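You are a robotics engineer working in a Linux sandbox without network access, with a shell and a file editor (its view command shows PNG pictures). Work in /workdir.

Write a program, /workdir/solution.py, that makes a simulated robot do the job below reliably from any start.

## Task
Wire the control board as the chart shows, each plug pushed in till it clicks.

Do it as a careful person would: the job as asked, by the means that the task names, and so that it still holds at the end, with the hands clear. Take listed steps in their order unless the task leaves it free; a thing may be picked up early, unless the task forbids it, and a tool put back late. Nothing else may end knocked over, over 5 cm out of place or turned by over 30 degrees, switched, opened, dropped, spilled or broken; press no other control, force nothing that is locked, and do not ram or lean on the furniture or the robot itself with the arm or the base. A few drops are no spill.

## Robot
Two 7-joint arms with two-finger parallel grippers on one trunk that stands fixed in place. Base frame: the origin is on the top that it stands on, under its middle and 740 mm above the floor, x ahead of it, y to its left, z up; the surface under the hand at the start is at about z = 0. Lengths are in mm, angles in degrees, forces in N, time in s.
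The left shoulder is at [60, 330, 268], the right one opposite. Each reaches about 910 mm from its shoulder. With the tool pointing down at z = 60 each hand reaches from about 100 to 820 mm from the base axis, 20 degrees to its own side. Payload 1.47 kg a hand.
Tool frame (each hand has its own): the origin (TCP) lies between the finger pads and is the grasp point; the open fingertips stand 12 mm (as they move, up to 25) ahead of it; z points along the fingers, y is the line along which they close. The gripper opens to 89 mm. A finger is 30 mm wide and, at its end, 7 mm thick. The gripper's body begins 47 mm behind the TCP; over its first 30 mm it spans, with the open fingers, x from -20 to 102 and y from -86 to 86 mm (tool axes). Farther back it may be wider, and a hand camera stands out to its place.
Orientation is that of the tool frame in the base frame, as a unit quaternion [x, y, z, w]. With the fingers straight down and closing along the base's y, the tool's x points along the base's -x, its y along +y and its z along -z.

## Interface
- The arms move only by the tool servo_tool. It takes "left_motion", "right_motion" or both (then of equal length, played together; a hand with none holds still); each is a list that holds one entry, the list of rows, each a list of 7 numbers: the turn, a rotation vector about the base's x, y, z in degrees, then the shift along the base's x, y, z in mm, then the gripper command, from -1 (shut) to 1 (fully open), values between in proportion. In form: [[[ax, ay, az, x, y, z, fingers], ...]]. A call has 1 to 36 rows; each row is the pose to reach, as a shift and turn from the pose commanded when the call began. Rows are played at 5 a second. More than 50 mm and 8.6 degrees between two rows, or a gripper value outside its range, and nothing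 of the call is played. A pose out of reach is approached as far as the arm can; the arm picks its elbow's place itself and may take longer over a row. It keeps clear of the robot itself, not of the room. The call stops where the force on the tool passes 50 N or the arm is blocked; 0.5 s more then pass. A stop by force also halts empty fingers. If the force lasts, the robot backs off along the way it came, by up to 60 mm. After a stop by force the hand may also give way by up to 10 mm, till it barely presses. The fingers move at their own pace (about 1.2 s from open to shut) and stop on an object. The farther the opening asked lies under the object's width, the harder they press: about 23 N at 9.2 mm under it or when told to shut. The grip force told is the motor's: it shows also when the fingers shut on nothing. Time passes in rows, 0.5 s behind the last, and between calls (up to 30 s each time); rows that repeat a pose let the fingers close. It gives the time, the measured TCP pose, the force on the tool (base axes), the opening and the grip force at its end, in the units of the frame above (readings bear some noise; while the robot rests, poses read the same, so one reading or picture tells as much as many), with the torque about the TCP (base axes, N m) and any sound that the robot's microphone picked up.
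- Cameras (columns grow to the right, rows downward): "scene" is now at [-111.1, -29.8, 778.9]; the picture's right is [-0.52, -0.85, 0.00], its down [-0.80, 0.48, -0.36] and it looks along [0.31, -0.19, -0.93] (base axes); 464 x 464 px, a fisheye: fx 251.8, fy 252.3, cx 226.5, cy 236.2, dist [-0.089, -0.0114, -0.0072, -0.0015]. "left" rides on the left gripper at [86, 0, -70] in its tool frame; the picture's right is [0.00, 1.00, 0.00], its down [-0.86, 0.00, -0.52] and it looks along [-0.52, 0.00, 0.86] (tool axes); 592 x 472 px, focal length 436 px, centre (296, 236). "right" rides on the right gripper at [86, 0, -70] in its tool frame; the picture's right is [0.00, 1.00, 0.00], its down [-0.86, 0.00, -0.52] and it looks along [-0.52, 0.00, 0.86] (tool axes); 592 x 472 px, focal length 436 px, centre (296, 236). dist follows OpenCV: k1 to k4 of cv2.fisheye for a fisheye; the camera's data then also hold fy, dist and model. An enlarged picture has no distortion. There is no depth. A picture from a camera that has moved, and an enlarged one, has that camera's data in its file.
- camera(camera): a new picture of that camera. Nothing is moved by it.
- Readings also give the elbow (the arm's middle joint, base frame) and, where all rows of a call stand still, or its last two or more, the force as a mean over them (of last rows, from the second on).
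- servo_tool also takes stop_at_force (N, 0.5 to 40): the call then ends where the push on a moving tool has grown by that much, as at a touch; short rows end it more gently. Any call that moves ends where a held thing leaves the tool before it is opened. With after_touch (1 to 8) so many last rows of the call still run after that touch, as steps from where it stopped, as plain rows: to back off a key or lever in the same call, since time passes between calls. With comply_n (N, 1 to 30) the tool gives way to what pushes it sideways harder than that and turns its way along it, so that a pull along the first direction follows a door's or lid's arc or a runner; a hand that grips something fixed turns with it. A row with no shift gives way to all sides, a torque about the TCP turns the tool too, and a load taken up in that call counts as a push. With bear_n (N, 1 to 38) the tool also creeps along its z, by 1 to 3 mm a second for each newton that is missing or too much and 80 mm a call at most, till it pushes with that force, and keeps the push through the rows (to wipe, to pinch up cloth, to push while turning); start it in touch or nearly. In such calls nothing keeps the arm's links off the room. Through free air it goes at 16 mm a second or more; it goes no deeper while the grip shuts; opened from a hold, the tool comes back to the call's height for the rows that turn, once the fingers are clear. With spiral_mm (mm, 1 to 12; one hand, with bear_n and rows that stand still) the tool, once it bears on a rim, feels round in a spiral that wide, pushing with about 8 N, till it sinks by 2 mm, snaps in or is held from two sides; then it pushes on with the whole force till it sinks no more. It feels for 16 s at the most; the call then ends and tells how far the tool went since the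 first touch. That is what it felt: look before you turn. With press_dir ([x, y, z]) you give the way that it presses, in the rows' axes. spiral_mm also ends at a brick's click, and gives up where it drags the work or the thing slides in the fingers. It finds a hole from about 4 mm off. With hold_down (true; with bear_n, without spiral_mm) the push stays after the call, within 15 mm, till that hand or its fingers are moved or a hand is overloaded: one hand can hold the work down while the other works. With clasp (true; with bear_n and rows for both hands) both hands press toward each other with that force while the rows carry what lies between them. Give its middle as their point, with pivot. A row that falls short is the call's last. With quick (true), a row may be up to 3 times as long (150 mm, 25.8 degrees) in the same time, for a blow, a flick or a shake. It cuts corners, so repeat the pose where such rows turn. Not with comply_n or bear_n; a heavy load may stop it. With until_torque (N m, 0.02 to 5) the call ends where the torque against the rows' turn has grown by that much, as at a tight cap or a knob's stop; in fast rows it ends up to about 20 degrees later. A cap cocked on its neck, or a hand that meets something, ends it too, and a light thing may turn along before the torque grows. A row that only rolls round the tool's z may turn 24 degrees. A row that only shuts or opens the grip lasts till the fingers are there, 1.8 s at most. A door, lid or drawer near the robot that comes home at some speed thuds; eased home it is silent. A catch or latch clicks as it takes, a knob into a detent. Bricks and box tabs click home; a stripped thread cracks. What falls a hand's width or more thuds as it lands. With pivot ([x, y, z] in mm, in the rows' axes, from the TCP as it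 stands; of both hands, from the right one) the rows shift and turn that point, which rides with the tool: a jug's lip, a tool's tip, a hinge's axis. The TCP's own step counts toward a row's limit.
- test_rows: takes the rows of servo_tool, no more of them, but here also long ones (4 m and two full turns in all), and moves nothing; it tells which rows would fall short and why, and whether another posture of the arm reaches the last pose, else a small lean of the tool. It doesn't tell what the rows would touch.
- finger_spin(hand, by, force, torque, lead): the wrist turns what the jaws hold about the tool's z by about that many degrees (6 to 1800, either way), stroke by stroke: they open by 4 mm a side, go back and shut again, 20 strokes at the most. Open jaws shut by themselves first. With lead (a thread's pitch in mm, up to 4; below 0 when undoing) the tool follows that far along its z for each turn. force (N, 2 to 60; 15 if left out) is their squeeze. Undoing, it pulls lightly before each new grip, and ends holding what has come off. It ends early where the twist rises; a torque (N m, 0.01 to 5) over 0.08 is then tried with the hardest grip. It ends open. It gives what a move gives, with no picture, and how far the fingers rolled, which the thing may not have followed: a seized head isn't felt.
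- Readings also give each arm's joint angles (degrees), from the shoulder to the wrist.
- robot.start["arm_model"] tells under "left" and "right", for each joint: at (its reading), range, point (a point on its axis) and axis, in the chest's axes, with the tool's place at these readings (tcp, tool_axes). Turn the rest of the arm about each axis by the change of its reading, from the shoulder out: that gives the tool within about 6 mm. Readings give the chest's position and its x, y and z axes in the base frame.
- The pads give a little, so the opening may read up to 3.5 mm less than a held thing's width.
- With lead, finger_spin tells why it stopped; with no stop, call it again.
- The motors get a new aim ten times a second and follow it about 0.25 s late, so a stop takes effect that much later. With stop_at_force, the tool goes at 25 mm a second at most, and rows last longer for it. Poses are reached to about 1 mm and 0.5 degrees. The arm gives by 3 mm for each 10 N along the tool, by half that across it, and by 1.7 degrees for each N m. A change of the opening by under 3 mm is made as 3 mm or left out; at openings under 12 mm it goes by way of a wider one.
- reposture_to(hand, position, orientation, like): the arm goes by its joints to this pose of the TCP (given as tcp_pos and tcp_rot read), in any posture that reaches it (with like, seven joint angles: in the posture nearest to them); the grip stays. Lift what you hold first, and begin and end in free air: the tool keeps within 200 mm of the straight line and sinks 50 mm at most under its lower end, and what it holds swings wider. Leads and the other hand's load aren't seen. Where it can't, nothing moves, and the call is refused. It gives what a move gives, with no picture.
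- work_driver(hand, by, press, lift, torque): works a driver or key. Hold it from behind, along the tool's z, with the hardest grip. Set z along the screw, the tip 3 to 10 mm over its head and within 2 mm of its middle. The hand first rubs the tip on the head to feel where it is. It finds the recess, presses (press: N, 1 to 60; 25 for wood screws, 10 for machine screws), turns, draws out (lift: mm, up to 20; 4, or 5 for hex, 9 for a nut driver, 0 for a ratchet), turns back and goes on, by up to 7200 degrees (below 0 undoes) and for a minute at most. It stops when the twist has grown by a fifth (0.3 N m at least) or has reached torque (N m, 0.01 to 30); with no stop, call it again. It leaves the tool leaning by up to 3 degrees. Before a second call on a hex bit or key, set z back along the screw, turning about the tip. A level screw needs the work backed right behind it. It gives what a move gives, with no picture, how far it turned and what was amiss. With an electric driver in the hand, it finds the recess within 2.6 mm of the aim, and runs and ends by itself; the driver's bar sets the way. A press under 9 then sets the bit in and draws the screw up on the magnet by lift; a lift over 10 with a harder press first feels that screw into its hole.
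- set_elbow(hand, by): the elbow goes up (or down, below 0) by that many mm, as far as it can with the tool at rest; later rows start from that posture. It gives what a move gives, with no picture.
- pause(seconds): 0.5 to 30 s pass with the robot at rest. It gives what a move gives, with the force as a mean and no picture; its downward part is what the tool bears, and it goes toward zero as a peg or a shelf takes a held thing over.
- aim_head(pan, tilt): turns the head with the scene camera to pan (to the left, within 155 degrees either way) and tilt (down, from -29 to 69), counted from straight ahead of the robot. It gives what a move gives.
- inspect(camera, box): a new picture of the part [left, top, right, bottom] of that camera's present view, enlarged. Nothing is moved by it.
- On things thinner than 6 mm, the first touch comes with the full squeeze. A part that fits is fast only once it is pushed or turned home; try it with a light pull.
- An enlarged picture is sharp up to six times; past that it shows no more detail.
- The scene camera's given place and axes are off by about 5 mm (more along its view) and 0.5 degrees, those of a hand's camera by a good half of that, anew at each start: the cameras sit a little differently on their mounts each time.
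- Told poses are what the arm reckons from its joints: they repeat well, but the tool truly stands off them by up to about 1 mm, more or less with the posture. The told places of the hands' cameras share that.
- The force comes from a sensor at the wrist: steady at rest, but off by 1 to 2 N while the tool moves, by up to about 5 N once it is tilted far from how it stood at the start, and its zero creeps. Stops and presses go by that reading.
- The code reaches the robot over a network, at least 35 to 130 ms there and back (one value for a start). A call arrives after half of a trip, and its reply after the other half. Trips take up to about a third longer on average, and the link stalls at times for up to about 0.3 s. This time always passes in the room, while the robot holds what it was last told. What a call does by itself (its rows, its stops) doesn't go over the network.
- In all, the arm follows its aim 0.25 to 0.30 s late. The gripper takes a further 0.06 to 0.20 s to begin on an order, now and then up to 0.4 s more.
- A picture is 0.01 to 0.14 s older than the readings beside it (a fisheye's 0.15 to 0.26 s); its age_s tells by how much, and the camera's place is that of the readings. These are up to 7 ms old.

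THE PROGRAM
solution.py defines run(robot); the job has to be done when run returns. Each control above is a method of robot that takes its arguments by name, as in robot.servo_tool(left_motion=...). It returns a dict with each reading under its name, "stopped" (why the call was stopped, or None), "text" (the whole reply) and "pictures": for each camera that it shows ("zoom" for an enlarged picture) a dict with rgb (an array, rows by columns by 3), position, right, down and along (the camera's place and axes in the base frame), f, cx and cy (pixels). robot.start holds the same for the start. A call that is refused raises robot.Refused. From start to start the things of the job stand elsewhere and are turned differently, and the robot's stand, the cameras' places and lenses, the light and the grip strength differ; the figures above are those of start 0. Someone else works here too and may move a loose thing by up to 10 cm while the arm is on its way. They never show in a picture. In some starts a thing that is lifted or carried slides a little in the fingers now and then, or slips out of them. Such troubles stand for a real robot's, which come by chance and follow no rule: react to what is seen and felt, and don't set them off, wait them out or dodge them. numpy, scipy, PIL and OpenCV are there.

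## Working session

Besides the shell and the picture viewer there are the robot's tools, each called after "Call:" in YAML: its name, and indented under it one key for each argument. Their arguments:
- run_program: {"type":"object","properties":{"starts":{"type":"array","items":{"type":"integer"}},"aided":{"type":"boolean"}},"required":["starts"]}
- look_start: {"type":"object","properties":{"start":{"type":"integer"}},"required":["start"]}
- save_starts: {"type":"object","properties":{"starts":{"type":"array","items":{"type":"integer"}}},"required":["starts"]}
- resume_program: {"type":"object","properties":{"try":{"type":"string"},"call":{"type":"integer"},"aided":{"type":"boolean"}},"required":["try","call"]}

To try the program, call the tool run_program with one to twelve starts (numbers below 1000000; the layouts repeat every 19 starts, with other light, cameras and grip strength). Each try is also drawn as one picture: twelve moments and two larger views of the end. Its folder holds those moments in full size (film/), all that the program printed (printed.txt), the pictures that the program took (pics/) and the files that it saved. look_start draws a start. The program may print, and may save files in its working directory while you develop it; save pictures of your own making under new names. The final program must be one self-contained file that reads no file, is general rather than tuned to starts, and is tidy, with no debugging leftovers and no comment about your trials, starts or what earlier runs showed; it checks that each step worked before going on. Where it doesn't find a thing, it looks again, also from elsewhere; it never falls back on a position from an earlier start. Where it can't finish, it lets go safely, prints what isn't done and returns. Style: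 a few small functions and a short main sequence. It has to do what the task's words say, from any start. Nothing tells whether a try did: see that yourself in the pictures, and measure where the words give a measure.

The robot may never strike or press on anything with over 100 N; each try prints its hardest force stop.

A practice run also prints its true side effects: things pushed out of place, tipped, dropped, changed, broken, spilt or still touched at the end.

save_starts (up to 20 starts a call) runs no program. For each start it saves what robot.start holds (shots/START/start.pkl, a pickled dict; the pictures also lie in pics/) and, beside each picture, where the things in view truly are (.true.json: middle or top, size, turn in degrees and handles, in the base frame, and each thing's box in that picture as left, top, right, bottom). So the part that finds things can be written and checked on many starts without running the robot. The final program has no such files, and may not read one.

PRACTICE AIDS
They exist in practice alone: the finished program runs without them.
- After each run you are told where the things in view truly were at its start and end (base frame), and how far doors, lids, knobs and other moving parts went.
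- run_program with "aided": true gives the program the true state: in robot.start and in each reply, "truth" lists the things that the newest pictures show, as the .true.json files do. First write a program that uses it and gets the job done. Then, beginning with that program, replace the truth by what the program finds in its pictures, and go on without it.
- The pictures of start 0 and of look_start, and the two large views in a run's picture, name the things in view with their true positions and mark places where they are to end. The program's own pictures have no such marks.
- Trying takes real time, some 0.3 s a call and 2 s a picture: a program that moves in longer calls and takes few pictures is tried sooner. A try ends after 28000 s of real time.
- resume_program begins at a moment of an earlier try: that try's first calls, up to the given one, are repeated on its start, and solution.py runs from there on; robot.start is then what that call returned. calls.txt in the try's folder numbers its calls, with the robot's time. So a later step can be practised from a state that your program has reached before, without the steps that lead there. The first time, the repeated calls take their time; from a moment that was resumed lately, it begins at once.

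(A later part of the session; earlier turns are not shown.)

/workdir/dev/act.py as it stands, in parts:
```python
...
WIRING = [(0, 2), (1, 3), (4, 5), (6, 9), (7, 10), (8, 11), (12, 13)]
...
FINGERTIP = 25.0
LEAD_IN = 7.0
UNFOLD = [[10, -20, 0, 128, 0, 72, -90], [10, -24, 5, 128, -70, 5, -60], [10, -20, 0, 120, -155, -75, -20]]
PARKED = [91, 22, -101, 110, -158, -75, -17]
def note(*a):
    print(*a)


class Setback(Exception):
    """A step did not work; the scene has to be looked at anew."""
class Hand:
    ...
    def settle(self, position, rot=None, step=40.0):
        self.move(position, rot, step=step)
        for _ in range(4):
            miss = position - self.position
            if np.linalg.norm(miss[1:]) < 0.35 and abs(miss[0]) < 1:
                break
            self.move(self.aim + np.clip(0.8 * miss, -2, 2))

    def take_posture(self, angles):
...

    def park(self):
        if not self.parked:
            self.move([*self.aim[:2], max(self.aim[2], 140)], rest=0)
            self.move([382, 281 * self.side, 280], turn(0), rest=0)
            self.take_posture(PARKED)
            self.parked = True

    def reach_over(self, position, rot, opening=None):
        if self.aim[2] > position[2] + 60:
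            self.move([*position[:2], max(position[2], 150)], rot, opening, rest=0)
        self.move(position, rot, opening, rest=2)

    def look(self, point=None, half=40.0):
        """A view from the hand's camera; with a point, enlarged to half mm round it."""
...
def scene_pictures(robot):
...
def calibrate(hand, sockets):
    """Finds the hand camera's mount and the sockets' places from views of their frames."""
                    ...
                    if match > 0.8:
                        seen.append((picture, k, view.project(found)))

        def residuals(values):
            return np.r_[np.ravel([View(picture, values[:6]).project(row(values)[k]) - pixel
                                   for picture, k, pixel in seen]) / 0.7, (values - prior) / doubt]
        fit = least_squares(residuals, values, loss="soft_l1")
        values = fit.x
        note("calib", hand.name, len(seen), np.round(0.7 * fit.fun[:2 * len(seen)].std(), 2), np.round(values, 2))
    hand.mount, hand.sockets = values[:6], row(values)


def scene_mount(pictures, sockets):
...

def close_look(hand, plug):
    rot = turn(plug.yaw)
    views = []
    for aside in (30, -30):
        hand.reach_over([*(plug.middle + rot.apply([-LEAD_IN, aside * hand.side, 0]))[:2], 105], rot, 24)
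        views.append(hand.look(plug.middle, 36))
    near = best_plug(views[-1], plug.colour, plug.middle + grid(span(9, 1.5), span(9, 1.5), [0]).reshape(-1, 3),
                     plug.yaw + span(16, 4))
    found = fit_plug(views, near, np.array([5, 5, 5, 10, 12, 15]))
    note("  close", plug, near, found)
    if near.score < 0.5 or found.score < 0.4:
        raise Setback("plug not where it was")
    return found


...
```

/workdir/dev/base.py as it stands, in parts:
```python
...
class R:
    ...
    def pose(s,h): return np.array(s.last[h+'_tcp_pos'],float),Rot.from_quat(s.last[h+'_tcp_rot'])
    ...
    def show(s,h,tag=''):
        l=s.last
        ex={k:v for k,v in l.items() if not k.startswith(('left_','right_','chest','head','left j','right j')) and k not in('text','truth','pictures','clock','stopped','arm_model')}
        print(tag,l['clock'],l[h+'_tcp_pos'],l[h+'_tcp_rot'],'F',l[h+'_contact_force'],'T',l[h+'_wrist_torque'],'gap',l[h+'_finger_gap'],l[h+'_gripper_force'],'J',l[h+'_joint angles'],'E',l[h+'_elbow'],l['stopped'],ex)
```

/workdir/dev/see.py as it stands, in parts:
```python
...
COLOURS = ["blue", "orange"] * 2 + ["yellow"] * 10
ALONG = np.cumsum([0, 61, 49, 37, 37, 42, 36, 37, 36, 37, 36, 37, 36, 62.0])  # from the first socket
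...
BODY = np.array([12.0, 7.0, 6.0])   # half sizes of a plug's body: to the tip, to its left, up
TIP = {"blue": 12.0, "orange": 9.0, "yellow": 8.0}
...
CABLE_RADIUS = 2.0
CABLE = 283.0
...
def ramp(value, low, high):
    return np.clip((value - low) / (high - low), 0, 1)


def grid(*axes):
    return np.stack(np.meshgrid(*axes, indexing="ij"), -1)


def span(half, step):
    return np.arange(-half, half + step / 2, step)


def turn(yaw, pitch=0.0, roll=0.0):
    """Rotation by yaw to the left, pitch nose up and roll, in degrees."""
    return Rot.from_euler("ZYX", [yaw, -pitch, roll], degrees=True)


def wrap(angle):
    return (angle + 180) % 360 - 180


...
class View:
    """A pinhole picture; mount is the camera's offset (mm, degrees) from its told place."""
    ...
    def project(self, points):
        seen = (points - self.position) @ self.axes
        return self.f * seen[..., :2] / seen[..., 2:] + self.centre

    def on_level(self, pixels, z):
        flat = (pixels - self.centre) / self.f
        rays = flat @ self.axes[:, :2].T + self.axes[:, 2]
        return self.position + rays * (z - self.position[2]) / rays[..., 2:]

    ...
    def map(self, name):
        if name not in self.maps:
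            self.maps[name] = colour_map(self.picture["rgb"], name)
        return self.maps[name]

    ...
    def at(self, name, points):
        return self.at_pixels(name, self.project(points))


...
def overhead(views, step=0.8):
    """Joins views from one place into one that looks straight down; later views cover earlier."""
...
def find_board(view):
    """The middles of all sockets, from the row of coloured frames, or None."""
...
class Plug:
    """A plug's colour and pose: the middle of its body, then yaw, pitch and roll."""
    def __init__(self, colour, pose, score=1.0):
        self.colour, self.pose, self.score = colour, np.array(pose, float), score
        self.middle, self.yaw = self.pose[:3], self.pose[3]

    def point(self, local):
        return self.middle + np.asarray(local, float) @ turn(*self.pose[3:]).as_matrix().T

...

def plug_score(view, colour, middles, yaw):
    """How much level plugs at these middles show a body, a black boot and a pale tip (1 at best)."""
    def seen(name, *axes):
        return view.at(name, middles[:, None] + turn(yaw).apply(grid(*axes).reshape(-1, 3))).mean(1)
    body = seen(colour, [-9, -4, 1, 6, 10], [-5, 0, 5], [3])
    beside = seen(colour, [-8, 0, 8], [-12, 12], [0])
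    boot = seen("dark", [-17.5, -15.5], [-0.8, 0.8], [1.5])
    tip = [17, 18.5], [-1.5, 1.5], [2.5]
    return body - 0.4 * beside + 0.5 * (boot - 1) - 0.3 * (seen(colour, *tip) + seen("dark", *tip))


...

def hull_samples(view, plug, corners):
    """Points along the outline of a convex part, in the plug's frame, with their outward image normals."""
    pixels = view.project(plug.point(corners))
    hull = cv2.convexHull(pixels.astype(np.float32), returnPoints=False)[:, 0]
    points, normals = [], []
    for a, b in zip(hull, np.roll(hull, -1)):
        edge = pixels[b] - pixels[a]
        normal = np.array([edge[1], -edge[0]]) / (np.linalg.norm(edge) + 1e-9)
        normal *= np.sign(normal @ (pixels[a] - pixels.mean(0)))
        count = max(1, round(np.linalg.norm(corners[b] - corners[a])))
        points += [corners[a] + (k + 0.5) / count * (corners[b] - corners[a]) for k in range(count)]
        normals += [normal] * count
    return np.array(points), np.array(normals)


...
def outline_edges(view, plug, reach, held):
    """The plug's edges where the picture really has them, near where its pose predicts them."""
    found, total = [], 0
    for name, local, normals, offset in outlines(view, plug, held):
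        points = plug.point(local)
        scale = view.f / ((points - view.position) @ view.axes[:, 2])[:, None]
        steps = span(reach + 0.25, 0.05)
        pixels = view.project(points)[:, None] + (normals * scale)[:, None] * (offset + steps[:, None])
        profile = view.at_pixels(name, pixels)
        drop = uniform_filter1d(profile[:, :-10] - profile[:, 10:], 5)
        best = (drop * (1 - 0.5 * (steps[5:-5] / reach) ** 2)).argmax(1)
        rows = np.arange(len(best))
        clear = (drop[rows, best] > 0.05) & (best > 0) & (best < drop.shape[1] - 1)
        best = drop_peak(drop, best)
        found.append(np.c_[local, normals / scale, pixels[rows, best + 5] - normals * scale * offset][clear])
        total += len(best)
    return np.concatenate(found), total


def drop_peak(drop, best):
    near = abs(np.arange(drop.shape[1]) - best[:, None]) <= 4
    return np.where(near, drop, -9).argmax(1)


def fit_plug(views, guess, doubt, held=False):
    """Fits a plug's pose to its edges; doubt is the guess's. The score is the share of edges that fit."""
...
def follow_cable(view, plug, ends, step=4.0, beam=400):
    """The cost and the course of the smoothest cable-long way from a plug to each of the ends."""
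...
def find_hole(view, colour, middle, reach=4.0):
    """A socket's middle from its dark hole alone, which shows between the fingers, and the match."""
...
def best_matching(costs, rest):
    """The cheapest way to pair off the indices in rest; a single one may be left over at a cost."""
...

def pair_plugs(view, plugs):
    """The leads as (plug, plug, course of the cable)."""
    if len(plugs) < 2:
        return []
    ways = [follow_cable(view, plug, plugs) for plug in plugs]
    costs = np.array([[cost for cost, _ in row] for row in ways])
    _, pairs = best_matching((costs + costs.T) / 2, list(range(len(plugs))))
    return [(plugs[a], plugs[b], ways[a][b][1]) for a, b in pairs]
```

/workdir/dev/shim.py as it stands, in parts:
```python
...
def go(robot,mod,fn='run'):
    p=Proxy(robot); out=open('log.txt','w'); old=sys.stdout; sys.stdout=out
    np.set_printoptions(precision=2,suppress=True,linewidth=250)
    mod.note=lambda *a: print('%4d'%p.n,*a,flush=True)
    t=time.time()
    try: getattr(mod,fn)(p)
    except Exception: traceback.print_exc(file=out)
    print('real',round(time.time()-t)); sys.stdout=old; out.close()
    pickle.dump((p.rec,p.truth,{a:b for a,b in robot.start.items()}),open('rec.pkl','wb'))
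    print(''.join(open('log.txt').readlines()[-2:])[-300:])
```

```bash
cd /workdir; python3 - <<'EOF'
s=open('dev/see.py').read()
a=s.index('def plug_score'); b=s.index('def hull_samples')
new='''def plug_score(view, colour, middles, yaw, tip=True):
    """How much level plugs at these middles show a body, a black boot and a pale tip (1 at best)."""
    def seen(name, *axes):
        return view.at(name, middles[:, None] + turn(yaw).apply(grid(*axes).reshape(-1, 3))).mean(1)
    body = seen(colour, [-10.5, -6, 0, 6, 10], [-5, 0, 5], [3])
    beside = seen(colour, [-8, 0, 8], [-12, 12], [0])
    boot = seen("dark", [-18, -16.5, -15], [-0.8, 0.8], [1.5])
    nose = [17, 18.5], [-1.5, 1.5], [2.5]
    return body - 0.4 * beside + 0.5 * (boot - 1) - 0.3 * tip * (seen(colour, *nose) + seen("dark", *nose))


def best_plug(views, colour, middles, yaws):
    middles = middles.reshape(-1, 3)
    scores = np.mean([[plug_score(view, colour, middles, yaw) for yaw in yaws] for view in views], 0)
    k, m = np.unravel_index(scores.argmax(), scores.shape)
    return Plug(colour, [*middles[m], wrap(yaws[k]), 0, 0], scores[k, m])


def find_plugs(view, colour, face, known):
    """The plugs of a colour that lie in front of the board's face, besides the known, surest first."""
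    thick = cv2.GaussianBlur(view.map(colour), (0, 0), 4.5)
    peaks = (thick > 0.55) & (thick >= cv2.dilate(thick, np.ones((7, 7))))
    found = []
    for seed in view.on_level(np.argwhere(peaks)[:, ::-1], BODY[2]):
        if seed[0] < face - 5:
            plug = best_plug([view], colour, seed + grid(span(6, 2), span(6, 2), [0]), np.arange(0, 360, 10))
            found.append(best_plug([view], colour, plug.middle + grid(span(1.5, 0.75), span(1.5, 0.75), [0]),
                                   plug.yaw + span(8, 2)))
    plugs = list(known)
    for plug in sorted(found, key=lambda p: -p.score):
        apart = [np.linalg.norm(view.on_level(view.project(p.middle), BODY[2]) - plug.middle) for p in plugs]
        if plug.score > 0.3 and min(apart, default=99) > 9:
            plug.pose = fit_plug([view], plug, np.array([2, 2, 0.01, 6, 0.01, 0.01])).pose
            plugs.append(Plug(colour, plug.pose, plug.score))
    return plugs[len(known):]


'''
s=s[:a]+new+s[b:]
s=s.replace('''        best = drop_peak(drop, best)
''','').replace('''def drop_peak(drop, best):
    near = abs(np.arange(drop.shape[1]) - best[:, None]) <= 4
    return np.where(near, drop, -9).argmax(1)


''','').replace("(1 - 0.5 * (steps[5:-5] / reach) ** 2)","(1 - 0.4 * ramp(abs(steps[5:-5]), 0.3, reach))")
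a=s.index('def pair_plugs')
s=s[:a]+'''def pair_plugs(view, plugs):
    """Gives each plug its mate and the course of its cable from its own end, where they show."""
    ways = [follow_cable(view, plug, plugs) for plug in plugs]
    costs = np.array([[cost for cost, _ in row] for row in ways]).reshape(len(plugs), len(plugs))
    for a, b in best_matching((costs + costs.T) / 2, list(range(len(plugs))))[1]:
        flat = ways[a][b][1] if costs[a, b] < costs[b, a] else ways[b][a][1][::-1]
        length = 4.0 * np.arange(len(flat))
        z = CABLE_RADIUS + sum((p.middle[2] - CABLE_RADIUS) * (1 + np.cos(np.pi * ramp(way, 0, 5.5 * p.middle[2]))) / 2
                               for p, way in ((plugs[a], length), (plugs[b], length[::-1])))
        course = view.on_level(view.project(np.c_[flat, np.full(len(flat), CABLE_RADIUS)]), z[:, None])
        plugs[a].mate, plugs[a].course = plugs[b], course
        plugs[b].mate, plugs[b].course = plugs[a], course[::-1]
        plugs[a].cost = plugs[b].cost = (costs[a, b] + costs[b, a]) / 2
'''
s=s.replace('''        self.middle, self.yaw = self.pose[:3], self.pose[3]
''','''        self.middle, self.yaw = self.pose[:3], self.pose[3]
        self.socket, self.mate, self.course, self.cost = None, None, np.zeros((0, 3)), 0
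''')
open('dev/see.py','w').write(s)

s=open('dev/act.py').read()
s=s[:s.index('def close_look')]
s+='''# ---------------------------------------------------------------- the state of the job

class Job:
    def __init__(self, robot):
        self.robot, self.hands = robot, [Hand(robot, "left"), Hand(robot, "right")]
        self.seated, self.plugs, self.troubles = set(), [], []

    def survey(self):
        for hand in self.hands:
            hand.park()
        self.view = view = overhead([View(picture, self.mount) for picture in scene_pictures(self.robot)])
        self.plugs = []
        for colour in TIP:
            plugs = []
            for k in sorted(k for k in self.seated if COLOURS[k] == colour):
                middles = self.sockets[k] - np.outer(BODY[0] + np.arange(-3, 14, 0.5), [1, 0, 0])
                scores = plug_score(view, colour, middles, 0, tip=False)
                best = middles[scores > scores.max() - 0.03].mean(0)
                out = self.sockets[k, 0] - BODY[0] - best[0]
                if scores.max() < 0.5 or out > 3:
                    note("UNSEATED", k, round(out, 1), round(scores.max(), 2))
                    self.seated.remove(k)
                if scores.max() >= 0.5:
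                    plugs.append(Plug(colour, [*best, 0, 0, 0], scores.max()))
                    plugs[-1].socket = k if k in self.seated else None
            plugs += find_plugs(view, colour, self.sockets[0, 0], plugs)[:COLOURS.count(colour) - len(plugs)]
            pair_plugs(view, plugs)
            self.plugs += plugs
        note("survey", [(p.socket if p.socket is not None else np.round(p.middle[:2]).astype(int).tolist(),
                         p.mate.socket if p.mate.socket is not None else np.round(p.mate.middle[:2]).astype(int).tolist(), round(p.cost))
                        for i, p in enumerate(self.plugs) if p.mate and self.plugs.index(p.mate) > i],
             [p for p in self.plugs if not p.mate or p.score < 0.8], len(self.plugs))

    def obstacles(self, plug, near):
        """Points (x, y, top) on the rigid things and on the cables, but for the plug and its cable near a place."""
        edge = grid([self.sockets[0, 0] - BASE], np.arange(self.sockets[-1, 1] - 50, self.sockets[0, 1] + 40, 2), [10])
        rigid, cables = [edge.reshape(-1, 3)], [np.zeros((0, 3))]
        for other in self.plugs:
            if other is not plug:
                shape = np.r_[grid(span(12, 3), [-7, 0, 7], [6]).reshape(-1, 3),
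                              grid([-20, -16, 16, 20], [-3, 3], [4]).reshape(-1, 3)]
                rigid.append(other.point(shape))
            if other is plug:
                cables.append(plug.course[abs(4 * np.arange(len(plug.course)) - near) > 30])
            elif other is not plug.mate:
                cables.append(other.course)
        return np.concatenate(rigid), np.concatenate(cables) + [0, 0, CABLE_RADIUS]

    def hand_for(self, *places):
        return min(self.hands, key=lambda hand: max(hand.stretch(place) for place in places))


def crowding(obstacles, centre, yaw, opening, floor=0.0):
    """What it costs to put the fingers down round a centre; BLOCKED or more where they cannot go."""
    rigid, cables = (turn(-yaw).apply(points - [*centre[:2], 0]) for points in obstacles)

    def room(points):
        thickness = np.where(points[:, 2] > floor + 14, 12, 7)
        return np.maximum(abs(points[:, 0]) - 15, abs(points[:, 1]) - opening / 2 - thickness)
    rigid, cables = rigid[rigid[:, 2] > floor], cables[cables[:, 2] > floor]
    raised = cables[cables[:, 2] > floor + 7]
    inside = np.maximum(abs(raised[:, 0]) - 15, abs(raised[:, 1]) - opening / 2)
    return (2 * BLOCKED * ramp(room(rigid).min(initial=9), 3, 0) + 2 * ramp(room(cables).min(initial=9), 5, 1)
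            + 3 * ramp(room(raised).min(initial=9), 4, -2) + 1.5 * BLOCKED * ramp(inside.min(initial=9), 5, 1))


def best_grip(obstacles, plug):
    """The cost of gripping a plug, and how far behind its middle the fingers should come."""
    return min((crowding(obstacles, plug.point([-back, 0, 0]), plug.yaw, OPENING, plug.middle[2] - BODY[2])
                + 0.03 * (back - 7) ** 2, back) for back in (7, 9, 11, 13, 15))


def next_move(job):
    """The plug to take next and its socket, or None if the pictures offer none."""
    lanes = job.sockets[:, 1]
    for plug in job.plugs:
        if plug.socket is None and plug.mate and plug.mate.socket is not None and MATE[plug.mate.socket] not in job.seated:
            return plug, MATE[plug.mate.socket]
    for ends in WIRING:
        free = [p for p in job.plugs if p.colour == COLOURS[ends[0]] and p.socket is None and p.mate and p.mate.socket is None]
        if job.seated.isdisjoint(ends) and free:
            leftmost = max(p.middle[1] + p.mate.middle[1] for p in free)

            def cost(plug, k):
                side = np.sign(plug.middle[1] - plug.mate.middle[1])
                lane = lanes[k] - side * np.clip(side * (lanes[k] - plug.mate.middle[1]), -15, 110)
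                room = min(abs(lane - lanes[j]) for j in job.seated | {k})
                crossed = side != np.sign(lanes[k] - lanes[MATE[k]])
                return (best_grip(job.obstacles(plug, -20), plug)[0] + 10 * ramp(room, 34, 18) + 6 * crossed
                        + 0.02 * abs(lane - plug.mate.middle[1]) + 0.05 * (leftmost - plug.middle[1] - plug.mate.middle[1]))
            options = sorted(((cost(p, k), p, k) for p in free for k in ends), key=lambda o: o[0])
            note("  options", [(round(c, 1), round(p.middle[1]), k) for c, p, k in options[:5]])
            return options[0][1:]
    return None


# ---------------------------------------------------------------- handling a plug

def close_look(hand, plug, eye):
    """The plug's pose from three close views; eye is where it was first seen from."""
    views = []
    for aside in (-35 * hand.side, 35 * hand.side, 0):
        rot = turn(plug.yaw + aside)
        hand.reach_over([*(plug.middle - rot.apply([7, 0, 0]))[:2], plug.middle[2] + 95], rot, OPENING)
        views.append(hand.look(plug.middle, 36))
    sight = (plug.middle - eye) / (plug.middle - eye)[2]
    middles = plug.middle + grid(span(6, 1.5), span(6, 1.5), [0]) + np.outer([0, 4, 8, 12], sight)[:, None, None]
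    near = best_plug(views, plug.colour, middles, plug.yaw + span(12, 4))
    found = fit_plug(views, near, np.array([4, 4, 4, 8, 12, 20]))
    note("  close", plug, round(near.score, 2), found)
    if near.score < 0.4 or found.score < 0.4:
        raise Setback("the plug is not where it was seen")
    return found


def pinch(hand, centre, yaw, opening, floor, width):
    """Comes down round a thing that lies at a level and shuts on it; higher, if a cable is in the way."""
    hand.reach_over([*centre[:2], FINGERTIP + 38], turn(yaw), opening)
    if np.linalg.norm(hand.position - hand.aim) > 4:
        raise Setback("out of reach")
    zero = hand.force
    free = hand.move([*centre[:2], FINGERTIP + floor], step=5, stop_at_force=8)
    note("  down", hand.position, hand.force - zero)
    height = hand.position[2] - FINGERTIP - floor
    if height > 5:
        raise Setback("the fingers met something")
    if not free or hand.force[2] - zero[2] > 2:
        hand.move([*centre[:2], hand.position[2] + 0.7])
    hand.move(opening=0, rest=0)
    if hand.gap > width + 1.2 and width > 10:
        note("  fat", hand.gap)
        hand.move(opening=opening + 2, rest=0)
        hand.move([*centre[:2], FINGERTIP + floor + 4])
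        hand.move(opening=0, rest=0)
    hand.move(rest=1)
    note("  shut", hand.position, hand.force - zero, hand.gap)
    if not width - 1.5 < hand.gap < width + 1.2:
        raise Setback("the fingers did not shut on it")


def held_plug(hand, plug):
    """The pose in the room of a plug whose pose is given in the hand's frame."""
    yaw, pitch, roll = (hand.rot * turn(*plug.pose[3:])).as_euler("ZYX", degrees=True)
    return Plug(plug.colour, [*(hand.position + hand.rot.apply(plug.middle)), yaw, -pitch, roll])


def in_hand(hand, plug):
    """The pose of a gripped plug in the hand's frame; the fingers square it."""
    pitch = np.degrees(np.arcsin(hand.rot.inv().apply(plug.point([1, 0, 0]) - plug.middle)[2]))
    return Plug(plug.colour, [*hand.rot.inv().apply(plug.middle - hand.position), 0, pitch, 0], plug.score)


def carry(hand, *stops, rot=None):
    """Takes what is held along a way, and eases back if a cable draws tight."""
    for stop in stops:
        start, width = hand.aim, hand.gap
        if not hand.move(stop, rot, step=5, rest=0, stop_at_force=4.5):
            hand.move(hand.aim + (start - hand.aim) * min(1, 20 / (np.linalg.norm(start - hand.aim) + 1e-6)), step=8)
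            raise Setback("a cable drew tight" if hand.gap > width - 1.5 else "it slipped from the fingers")


def let_go(hand):
    """Sets down what is held, opens and rises."""
    if hand.opening == 0 and hand.gap > 2:
        hand.move([*hand.aim[:2], min(hand.aim[2], FINGERTIP + 6)], step=5, rest=0, stop_at_force=4)
    if hand.opening == 0:
        hand.move(opening=max(hand.gap + 7, 13), rest=0)
    hand.move([*hand.aim[:2], max(hand.aim[2], 100)], step=15, rest=0)


def tug(job, plug):
    """Draws a plug that the fingers cannot get at into the open, by its cable."""
    course = plug.course
    options = []
    for k in range(4, min(len(course) - 20, 30)):
        heading = course[k - 3] - course[k + 3]
        yaw = np.degrees(np.arctan2(heading[1], heading[0]))
        bend = np.linalg.norm(course[k] - (course[k - 4] + course[k + 4]) / 2)
        options.append((crowding(job.obstacles(plug, 4 * k), course[k], yaw, 13) + 0.08 * k + 0.7 * bend
                        + troubled(job, course[k]), k, yaw))
    cost, k, yaw = min(options)
    obstacles = job.obstacles(plug, -20)
    wired = np.concatenate([p.course for p in job.plugs if p.socket is not None and p is not plug.mate] + [np.zeros((1, 3))])
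    options = []
    for length, aside in grid([25, 40, 55, 70], span(75, 25)).reshape(-1, 2):
        pull = turn(yaw + aside).apply([-length, 0, 0])
        share = ramp(4 * k, 120, 0)
        follow = share * pull + (1 - share) * turn(plug.yaw).apply([-length * np.cos(np.radians(aside)), 0, 0])
        room = np.linalg.norm((course[k] + np.outer(np.linspace(0.3, 1, 8), pull))[:, None, :2] - wired[:, :2], axis=2).min()
        taut = plug.mate.socket is not None and np.linalg.norm(course[k] + pull - course[-1]) > CABLE - 4 * k - 40
        options.append((sum(best_grip(obstacles, Plug(plug.colour, [*(plug.middle + f * follow), *plug.pose[3:]]))[0] for f in (0.8, 1)) / 2
                        + 0.02 * length + 0.01 * abs(aside) + 4 * ramp(room, 18, 5) + 100 * taut, length, aside))
    after, length, aside = min(options)
    note("  tug", 4 * k, round(cost, 1), course[k], round(yaw), "by", length, aside, round(after, 1))
    job.troubles.append(course[k])
    hand = job.hand_for(course[k])
    pinch(hand, course[k], (yaw + 90) % 180 - 90, 13, 0.3, 2 * CABLE_RADIUS)
    carry(hand, hand.aim + [0, 0, 10], hand.aim + [0, 0, 10] + turn(yaw + aside).apply([-length, 0, 0]))


def troubled(job, place):
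    return 3 * sum(np.linalg.norm((place - earlier)[:2]) < 10 for earlier in job.troubles)


def push_home(hand, touch, depth):
    """Pushes the held plug from where its tip touches the face; whether it clicked, and how far it went."""
    hand.settle(touch - [3, 0, 0], step=5)
    line, zero = hand.aim + [touch[0] - hand.position[0], 0, 0], hand.force
    trace = [np.round(hand.position - touch, 1).tolist()]
    for ahead in (4.5, 7, 10, 13, 16, 19, 22, 25):
        hand.move(line + [ahead, 0, 0], step=1.5)
        went, push = hand.position[0] - touch[0], zero[0] - hand.force[0]
        clicked = "snap" in (hand.reply.get("heard") or "") and went > depth - 3
        trace.append((round(went, 1), round(push, 1), round(hand.force[2] - zero[2], 1)))
        if clicked or push > (10 if went < 2.5 else 28):
            break
    note("    push", *trace, "CLICK" if clicked else "MISS")
    hand.move(line + [went if clicked else -4, 0, 0], step=3)
    return clicked, went


def plug_in(hand, plug, k):
    """Brings a plug, given in the hand's frame, before a socket, lines it up and pushes it home."""
    socket, tip = hand.sockets[k], TIP[plug.colour]

    def tool_at(gap):
        return socket - [gap, 0, 0] - rot.apply(plug.point([BODY[0] + tip, 0, 0]))
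    rot = turn(0, -np.clip(plug.pose[4], -10, 10))
    near, high = tool_at(18), FINGERTIP + 40
    carry(hand, [min(hand.aim[0], near[0] + 12), hand.aim[1], high])
    forward = near[0] - 10 - hand.aim[0]
    carry(hand, [near[0] - 10, hand.aim[1] + np.clip(near[1] - hand.aim[1], -0.3 * abs(forward), 0.3 * abs(forward)), high],
          [near[0] - 5, near[1], high], near, rot=rot)
    for attempt in range(3):
        rot = turn(0, -np.clip(plug.pose[4], -10, 10))
        hand.move(tool_at(18), rot, step=8, rest=3)
        guess = held_plug(hand, plug)
        view = hand.look(guess.point([8, 0, 0]), 29)
        loose = fit_plug([view], guess, np.array([4, 1, 4, 0.2, 8, 0.2]), held=True)
        seen = loose
        hole, match = find_hole(view, plug.colour, hand.sockets[k])
        note("  held", plug, "d", np.round(seen.pose - guess.pose, 1), round(seen.score, 2), "hole", np.round(hole - hand.sockets[k], 1)[1:], round(match, 2))
        if seen.score < 0.4 or abs(in_hand(hand, seen).pose[4]) > 15:
            raise Setback("the plug sits askew in the fingers")
        plug, socket = in_hand(hand, seen), hole if match > 0.6 else hand.sockets[k]
        rot = turn(0, -np.clip(plug.pose[4], -10, 10))
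        hand.move(tool_at(10), rot, step=8, rest=0)
        shift = np.zeros(3)
        for offset in ([(0, 0), (0, 0), (0, -1.3), (0, 1.3)], [(0, 0), (1.1, 0), (-1.1, 0)], [(0, -2.4), (0, 2.4), (2, 0), (-2, 0)])[attempt]:
            clicked, went = push_home(hand, tool_at(0) + shift + [0, *offset], tip)
            if clicked:
                hand.move(opening=OPENING + 1, rest=0)
                hand.move(hand.aim + [-2, 0, 45], step=15, rest=0)
                return
            if went > 2.5:
                break
            if not shift.any():
                shift = np.array([went, 0, -0.75 * went])
    hand.move(tool_at(25), step=8)
    raise Setback("the plug did not click in")


def set_up(job):
    for hand in job.hands:
        hand.take_posture(UNFOLD[0])
    for hand in job.hands:
        for angles in UNFOLD[1:] + [PARKED]:
            hand.take_posture(angles)
    job.robot.aim_head(pan=0, tilt=62)
    pictures = scene_pictures(job.robot)
    sockets = find_board(overhead([View(p) for p in pictures]))
    for hand in job.hands:
        calibrate(hand, sockets)
        hand.park()
    share = ramp(sockets[:, 1:2], -130, 130)
    job.sockets = share * job.hands[0].sockets + (1 - share) * job.hands[1].sockets
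    job.mount = scene_mount(pictures, job.sockets)
    note("MOUNTS", [h.mount.round(3).tolist() for h in job.hands], job.mount.round(3).tolist(), job.sockets[[0, -1]].round(2).tolist())


def run(robot):
    job = Job(robot)
    set_up(job)
    for _ in range(26):
        job.survey()
        move = next_move(job)
        if not move:
            break
        plug, k = move
        cost, back = best_grip(job.obstacles(plug, -20), plug)
        cost += troubled(job, plug.middle) * 1.7
        hand = job.hand_for(plug.middle, job.sockets[k])
        note("JOB", hand.name, plug, "->", k, np.round(job.sockets[k], 1), "cost", round(cost, 1), "back", back)
        try:
            if cost >= BLOCKED:
                tug(job, plug)
            else:
                job.troubles.append(plug.middle)
                plug = close_look(hand, plug, job.view.position)
                pinch(hand, plug.point([-back, 0, 0]), plug.yaw, OPENING, max(plug.middle[2] - 5, 1.2) if plug.middle[2] > 7.5 else 1.2, 2 * BODY[1])
                plug_in(hand, in_hand(hand, plug), k)
                job.seated.add(k)
        except Setback as why:
            note("SETBACK", why)
        for hand in job.hands:
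            if not hand.parked:
                let_go(hand)
    note("seated", len(job.seated), sorted(job.seated), "wrong", [p.socket for p in job.plugs if p.socket is not None and (not p.mate or p.mate.socket != MATE[p.socket])])
'''
s=s.replace('''LEAD_IN = 7.0
''','''OPENING = 20.0
BASE = 9.0
BLOCKED = 10.0
MATE = {a: b for ends in WIRING for a, b in (ends, ends[::-1])}
''')
s=s.replace('''    def park(self):''','''    def stretch(self, place):
        return np.hypot(place[0] - 60, place[1] - 330 * self.side)

    def park(self):''')
s=s.replace('''        note("calib", hand.name, len(seen), np.round(0.7 * fit.fun[:2 * len(seen)].std(), 2), np.round(values, 2))
''','''    note("calib", hand.name, len(seen), np.round(0.7 * fit.fun[:2 * len(seen)].std(), 2), np.round(values[:8], 2))
''')
open('dev/act.py','w').write(s)
EOF
cat > solution.py <<'EOF'
import sys
sys.path.insert(0,'/workdir/dev')
def run(robot):
    import shim,act
    shim.go(robot,act)
EOF
python3 -c "
import sys; sys.path.insert(0,'dev'); import act
from act import *; from ld import *
R=Run('010_start21')
class Rb:
    start=R.start
j=Job(Rb); j.mount=np.array([0.47,-0.78,13.01,0.07,-0.36,-0.15]); j.sockets=np.c_[np.full(14,450.),391.6-ALONG,np.full(14,26)]
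for h in j.hands: h.parked=True
import time
for n,st in ((44,[]),(78,[0]),(191,[0,2]),(228,[0,2])):
    t=time.time(); act.scene_pictures=lambda r:[R.pic(k) for k in range(n,n+4)]
    j.seated=set(st); j.survey(); m=next_move(j); print(m,best_grip(j.obstacles(m[0],-20),m[0]),time.time()-t)
"
```

```text
survey [([378, 347], [376, 389], 4), ([336, 268], [336, 310], 4), ([403, 115], [399, 157], 4), ([405, 3], [403, 45], 4), ([364, -87], [363, -45], 4), ([293, -129], [302, -170], 4), ([318, 197], [319, 155], 4)] [] 14
  options [(np.float64(-0.0), 347, 2), (np.float64(-0.0), 389, 0), (np.float64(16.0), 347, 0), (np.float64(17.0), 389, 2)]
(blue[377.7, 347.2, 6.0, 3.3, -0.0, 0.0]/1.00, 2) (np.float64(0.0), 7) 3.034708261489868
survey [(0, [412, 332], 5), ([336, 310], [336, 268], 4), ([318, 197], [319, 155], 3), ([302, -170], [293, -129], 4), ([403, 45], [405, 3], 4), ([403, 115], [399, 157], 4), ([364, -87], [363, -45], 4)] [] 14
(blue[412.1, 331.5, 6.0, -17.4, -0.0, -0.0]/1.00, 2) (np.float64(0.0), 7) 2.854139566421509
survey [(0, 2, 6), ([339, 326], [336, 268], 7), ([403, 45], [405, 3], 4), ([364, -87], [363, -45], 4), ([403, 115], [398, 157], 4), ([293, -129], [302, -170], 4), ([319, 155], [318, 197], 4)] [] 14
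  options [(np.float64(0.0), 268, 3), (np.float64(13.4), 326, 1), (np.float64(16.0), 268, 1), (np.float64(19.6), 326, 3)]
(orange[336.4, 267.7, 6.0, 0.5, 0.0, 0.0]/1.00, 3) (np.float64(0.0), 7) 2.8543126583099365
UNSEATED 0 -1.8 -0.02
UNSEATED 2 5.0 0.13
survey [([428, 276], [411, 360], 9), ([403, 283], [410, 246], 21), ([293, -129], [302, -170], 4), ([398, 157], [403, 115], 4), ([403, 45], [405, 3], 4), ([318, 197], [319, 155], 4), ([364, -87], [363, -45], 4)] [] 14
  options [(np.float64(0.1), 360, 0), (np.float64(16.0), 360, 2), (np.float64(20.0), 276, 2), (np.float64(36.3), 276, 0)]
(blue[411.3, 360.1, 6.0, 27.8, 0.0, 0.0]/1.00, 0) (np.float64(0.0), 7) 2.9799935817718506
```

Call:
run_program:
  starts: [21,19]
  aided: true

```text
start 21: the program ran to its end; ended at 71 s after 54 calls; force stops 0; side effects: none; picture: runs/013_start21/film.png
truly, at the start (base frame, mm): yellow bus lead middle [231.0, 173.0, 3.0]; yellow bus lead middle [317.0, 19.0, 3.0]; yellow bus lead middle [276.0, -68.0, 3.0]; yellow bus lead middle [212.0, -169.0, 3.0]; wiring chart middle [664.0, 137.0, 133.0], turned -87.0 degrees; white middle plate middle [470.0, -370.0, 15.0], turned -80.0 degrees; red roller middle [345.0, -318.0, 18.0], turned -90.0 degrees; red roller middle [297.0, -318.0, 18.0], turned -90.0 degrees; red roller middle [345.0, -366.0, 18.0], turned -90.0 degrees
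truly, at the end (base frame, mm): blue network lead middle [289.0, 364.0, 3.0]; blue network plug middle [377.0, 389.0, 6.0], turned -87.0 degrees; blue network plug middle [379.0, 347.0, 6.0], turned -87.0 degrees; orange lamp lead middle [248.0, 289.0, 3.0]; orange lamp plug middle [336.0, 310.0, 6.0], turned -90.0 degrees; yellow bus lead middle [231.0, 173.0, 3.0]; yellow bus plug middle [317.0, 196.0, 6.0], turned -89.0 degrees; yellow bus plug middle [318.0, 154.0, 6.0], turned -89.0 degrees; yellow bus lead middle [315.0, 120.0, 3.0]; yellow bus plug middle [398.0, 157.0, 6.0], turned -84.0 degrees; yellow bus plug middle [403.0, 115.0, 6.0], turned -84.0 degrees; yellow bus lead middle [317.0, 19.0, 3.0]; yellow bus plug middle [403.0, 44.0, 6.0], turned -87.0 degrees; yellow bus plug middle [405.0, 2.0, 6.0], turned -87.0 degrees; yellow bus lead middle [276.0, -68.0, 3.0]; yellow bus plug middle [363.0, -45.0, 6.0], turned -88.0 degrees
ValueError: operands could not be broadcast together with shapes (9,9,1,3) (4,1,1,3) 
real 42

start 19: the program ran to its end; ended at 70 s after 54 calls; force stops 0; side effects: none; picture: runs/013_start19/film.png
truly, at the start (base frame, mm): blue network lead middle [211.0, 183.0, 4.0]; orange lamp lead middle [214.0, 129.0, 4.0]; yellow bus lead middle [221.0, 45.0, 3.0]; yellow bus lead middle [195.0, -40.0, 3.0]; yellow bus lead middle [289.0, -88.0, 3.0]; yellow bus plug middle [347.0, -18.0, 6.0], turned -84.0 degrees; yellow bus plug middle [351.0, -60.0, 6.0], turned -84.0 degrees; yellow bus lead middle [241.0, -206.0, 3.0]; yellow bus plug middle [329.0, -189.0, 6.0], turned -93.0 degrees; yellow bus plug middle [327.0, -231.0, 6.0], turned -93.0 degrees; yellow bus lead middle [265.0, -291.0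, 3.0]; yellow bus plug middle [355.0, -292.0, 6.0], turned -104.0 degrees; yellow bus plug middle [344.0, -333.0, 6.0], turned -104.0 degrees; wiring chart middle [611.0, -147.0, 133.0], turned -91.0 degrees; white middle plate middle [420.0, -520.0, 15.0], turned -80.0 degrees; left roller board middle [270.0, -515.0, 5.0], turned -90.0 degrees
truly, at the end (base frame, mm): blue network lead middle [211.0, 183.0, 4.0]; blue network plug middle [287.0, 234.0, 6.0], turned -68.0 degrees; blue network plug middle [301.0, 194.0, 6.0], turned -69.0 degrees; orange lamp lead middle [214.0, 129.0, 4.0]; orange lamp plug middle [300.0, 152.0, 7.0], turned -89.0 degrees; orange lamp plug middle [305.0, 109.0, 6.0], turned -89.0 degrees; yellow bus lead middle [221.0, 45.0, 3.0]; yellow bus plug middle [310.0, 58.0, 6.0], turned -95.0 degrees; yellow bus plug middle [306.0, 16.0, 6.0], turned -95.0 degrees; yellow bus lead middle [195.0, -40.0, 3.0]; yellow bus plug middle [283.0, -21.0, 6.0], turned -91.0 degrees; yellow bus plug middle [282.0, -63.0, 6.0], turned -91.0 degrees; yellow bus lead middle [289.0, -88.0, 3.0]; yellow bus plug middle [347.0, -18.0, 6.0], turned -84.0 degrees; yellow bus plug middle [351.0, -60.0, 6.0], turned -84.0 degrees; yellow bus lead middle [241.0, -206.0, 3.0]
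ValueError: operands could not be broadcast together with shapes (9,9,1,3) (4,1,1,3) 
real 42
```

```bash
cd /workdir; sed -E 's/np.float64\(([^)]*)\)/\1/g' runs/013_start21/log.txt | grep -v "options\|survey" | cut -c1-200
```

```text
  25 calib left 20 0.25 [  0.97  -2.02   2.2    0.18   0.14  -0.08 449.42 391.71]
  39 calib right 17 0.21 [  1.96  -0.71  -2.54   0.16   0.01  -0.08 449.55 394.13]
  42 scene mount [ 0.66 -0.76 14.9   0.07 -0.38 -0.26] 0.59
  42 MOUNTS [[0.966, -2.021, 2.198, 0.18, 0.143, -0.076], [1.959, -0.711, -2.54, 0.163, 0.013, -0.08]] [0.662, -0.756, 14.896, 0.066, -0.38, -0.263] [[449.42, 391.71, 26.0], [449.94, -148.93, 26.0]]
  47 JOB left blue[376.9, 346.5, 6.0, 3.4, -0.0, 0.0]/1.00 -> 2 [449.6 281.6  26. ] cost 0.0 back 7
Traceback (most recent call last):
  File "/workdir/dev/shim.py", line 21, in go
    try: getattr(mod,fn)(p)
         ~~~~~~~~~~~~~~~^^^
  File "/workdir/dev/act.py", line 454, in run
    plug = close_look(hand, plug, job.view.position)
  File "/workdir/dev/act.py", line 262, in close_look
    middles = plug.middle + grid(span(6, 1.5), span(6, 1.5), [0]) + np.outer([0, 4, 8, 12], sight)[:, None, None]
              ~~~~~~~~~~~~~~~~~~~~~~~~~~~~~~~~~~~~~~~~~~~~~~~~~~~~^~~~~~~~~~~~~~~~~~~~~~~~~~~~~~~~~~~~~~~~~~~~~~~
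ValueError: operands could not be broadcast together with shapes (9,9,1,3) (4,1,1,3) 
real 42
```

```bash
cd /workdir; sed -i 's/np.outer(\[0, 4, 8, 12\], sight)\[:, None, None\]/np.outer([0, 4, 8, 12], sight)/' dev/act.py; python3 - <<'EOF'
s=open('/workdir/dev/shim.py').read()
s=s.replace("    np.set_printoptions(precision=2,suppress=True,linewidth=250)","    np.set_printoptions(precision=1,suppress=True,linewidth=250,legacy='1.25')")
open('/workdir/dev/shim.py','w').write(s)
EOF
```

```text
(no output)
```

Call:
run_program:
  starts: [21,19]
  aided: true

```text
start 21: the program ran to its end; ended at 1727 s after 1347 calls; force stops 0; side effects: none; picture: runs/014_start21/film.png
truly, at the start (base frame, mm): yellow bus lead middle [231.0, 173.0, 3.0]; yellow bus lead middle [317.0, 19.0, 3.0]; yellow bus lead middle [276.0, -68.0, 3.0]; yellow bus lead middle [212.0, -169.0, 3.0]; wiring chart middle [664.0, 137.0, 133.0], turned -87.0 degrees; white middle plate middle [470.0, -370.0, 15.0], turned -80.0 degrees; red roller middle [345.0, -318.0, 18.0], turned -90.0 degrees; red roller middle [297.0, -318.0, 18.0], turned -90.0 degrees; red roller middle [345.0, -366.0, 18.0], turned -90.0 degrees
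truly, at the end (base frame, mm): blue network lead middle [353.0, 336.0, 16.0]; orange lamp lead middle [352.0, 288.0, 14.0]; yellow bus lead middle [353.0, 187.0, 14.0]; yellow bus plug middle [438.0, 208.0, 27.0], turned -90.0 degrees; yellow bus plug middle [438.0, 166.0, 27.0], turned -90.0 degrees; yellow bus lead middle [354.0, 76.0, 15.0]; yellow bus plug middle [438.0, 130.0, 27.0], turned -90.0 degrees; yellow bus plug middle [438.0, 21.0, 27.0], turned -91.0 degrees; yellow bus lead middle [354.0, 3.0, 14.0]; yellow bus plug middle [438.0, 57.0, 27.0], turned -89.0 degrees; yellow bus plug middle [438.0, -52.0, 27.0], turned -93.0 degrees; yellow bus lead middle [347.0, 88.0, 16.0]; yellow bus plug middle [426.0, 93.0, 6.0], turned -100.0 degrees; yellow bus plug middle [438.0, 93.0, 27.0], turned -90.0 degrees; yellow bus lead middle [331.0, -96.0, 9.0]; yellow bus plug middle [438.0, -89.0, 27.0], turned -90.0 degrees
1347 seated 12 [0, 1, 2, 3, 4, 5, 6, 7, 8, 9, 11, 12] wrong [7]
real 1292

start 19: the program ran to its end; ended at 998 s after 776 calls; force stops 0; side effects: none; picture: runs/014_start19/film.png
truly, at the start (base frame, mm): blue network lead middle [211.0, 183.0, 4.0]; orange lamp lead middle [214.0, 129.0, 4.0]; yellow bus lead middle [221.0, 45.0, 3.0]; yellow bus lead middle [195.0, -40.0, 3.0]; yellow bus lead middle [289.0, -88.0, 3.0]; yellow bus plug middle [347.0, -18.0, 6.0], turned -84.0 degrees; yellow bus plug middle [351.0, -60.0, 6.0], turned -84.0 degrees; yellow bus lead middle [241.0, -206.0, 3.0]; yellow bus plug middle [329.0, -189.0, 6.0], turned -93.0 degrees; yellow bus plug middle [327.0, -231.0, 6.0], turned -93.0 degrees; yellow bus lead middle [265.0, -291.0, 3.0]; yellow bus plug middle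 [355.0, -292.0, 6.0], turned -104.0 degrees; yellow bus plug middle [344.0, -333.0, 6.0], turned -104.0 degrees; wiring chart middle [611.0, -147.0, 133.0], turned -91.0 degrees; white middle plate middle [420.0, -520.0, 15.0], turned -80.0 degrees; left roller board middle [270.0, -515.0, 5.0], turned -90.0 degrees
truly, at the end (base frame, mm): blue network lead middle [304.0, 187.0, 15.0]; blue network plug middle [390.0, 132.0, 27.0], turned -90.0 degrees; orange lamp lead middle [246.0, 163.0, 4.0]; orange lamp plug middle [304.0, 98.0, 7.0], turned -142.0 degrees; orange lamp plug middle [292.0, 89.0, 6.0], turned -138.0 degrees; yellow bus lead middle [302.0, 37.0, 15.0]; yellow bus plug middle [388.0, 58.0, 27.0], turned -90.0 degrees; yellow bus plug middle [388.0, 16.0, 27.0], turned -90.0 degrees; yellow bus lead middle [304.0, -111.0, 14.0]; yellow bus plug middle [388.0, -57.0, 27.0], turned -90.0 degrees; yellow bus plug middle [388.0, -166.0, 27.0], turned -90.0 degrees; yellow bus lead middle [313.0, -96.0, 14.0]; yellow bus plug middle [388.0, -20.0, 27.0], turned -89.0 degrees; yellow bus plug middle [388.0, -130.0, 27.0], turned -90.0 degrees; yellow bus lead middle [286.0, -123.0, 10.0]; yellow bus plug middle [388.0, -93.0, 27.0], turned -90.0 degrees
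 776 seated 11 [0, 2, 4, 5, 6, 7, 8, 9, 10, 12, 13] wrong [7, 8, 10]
real 726
```

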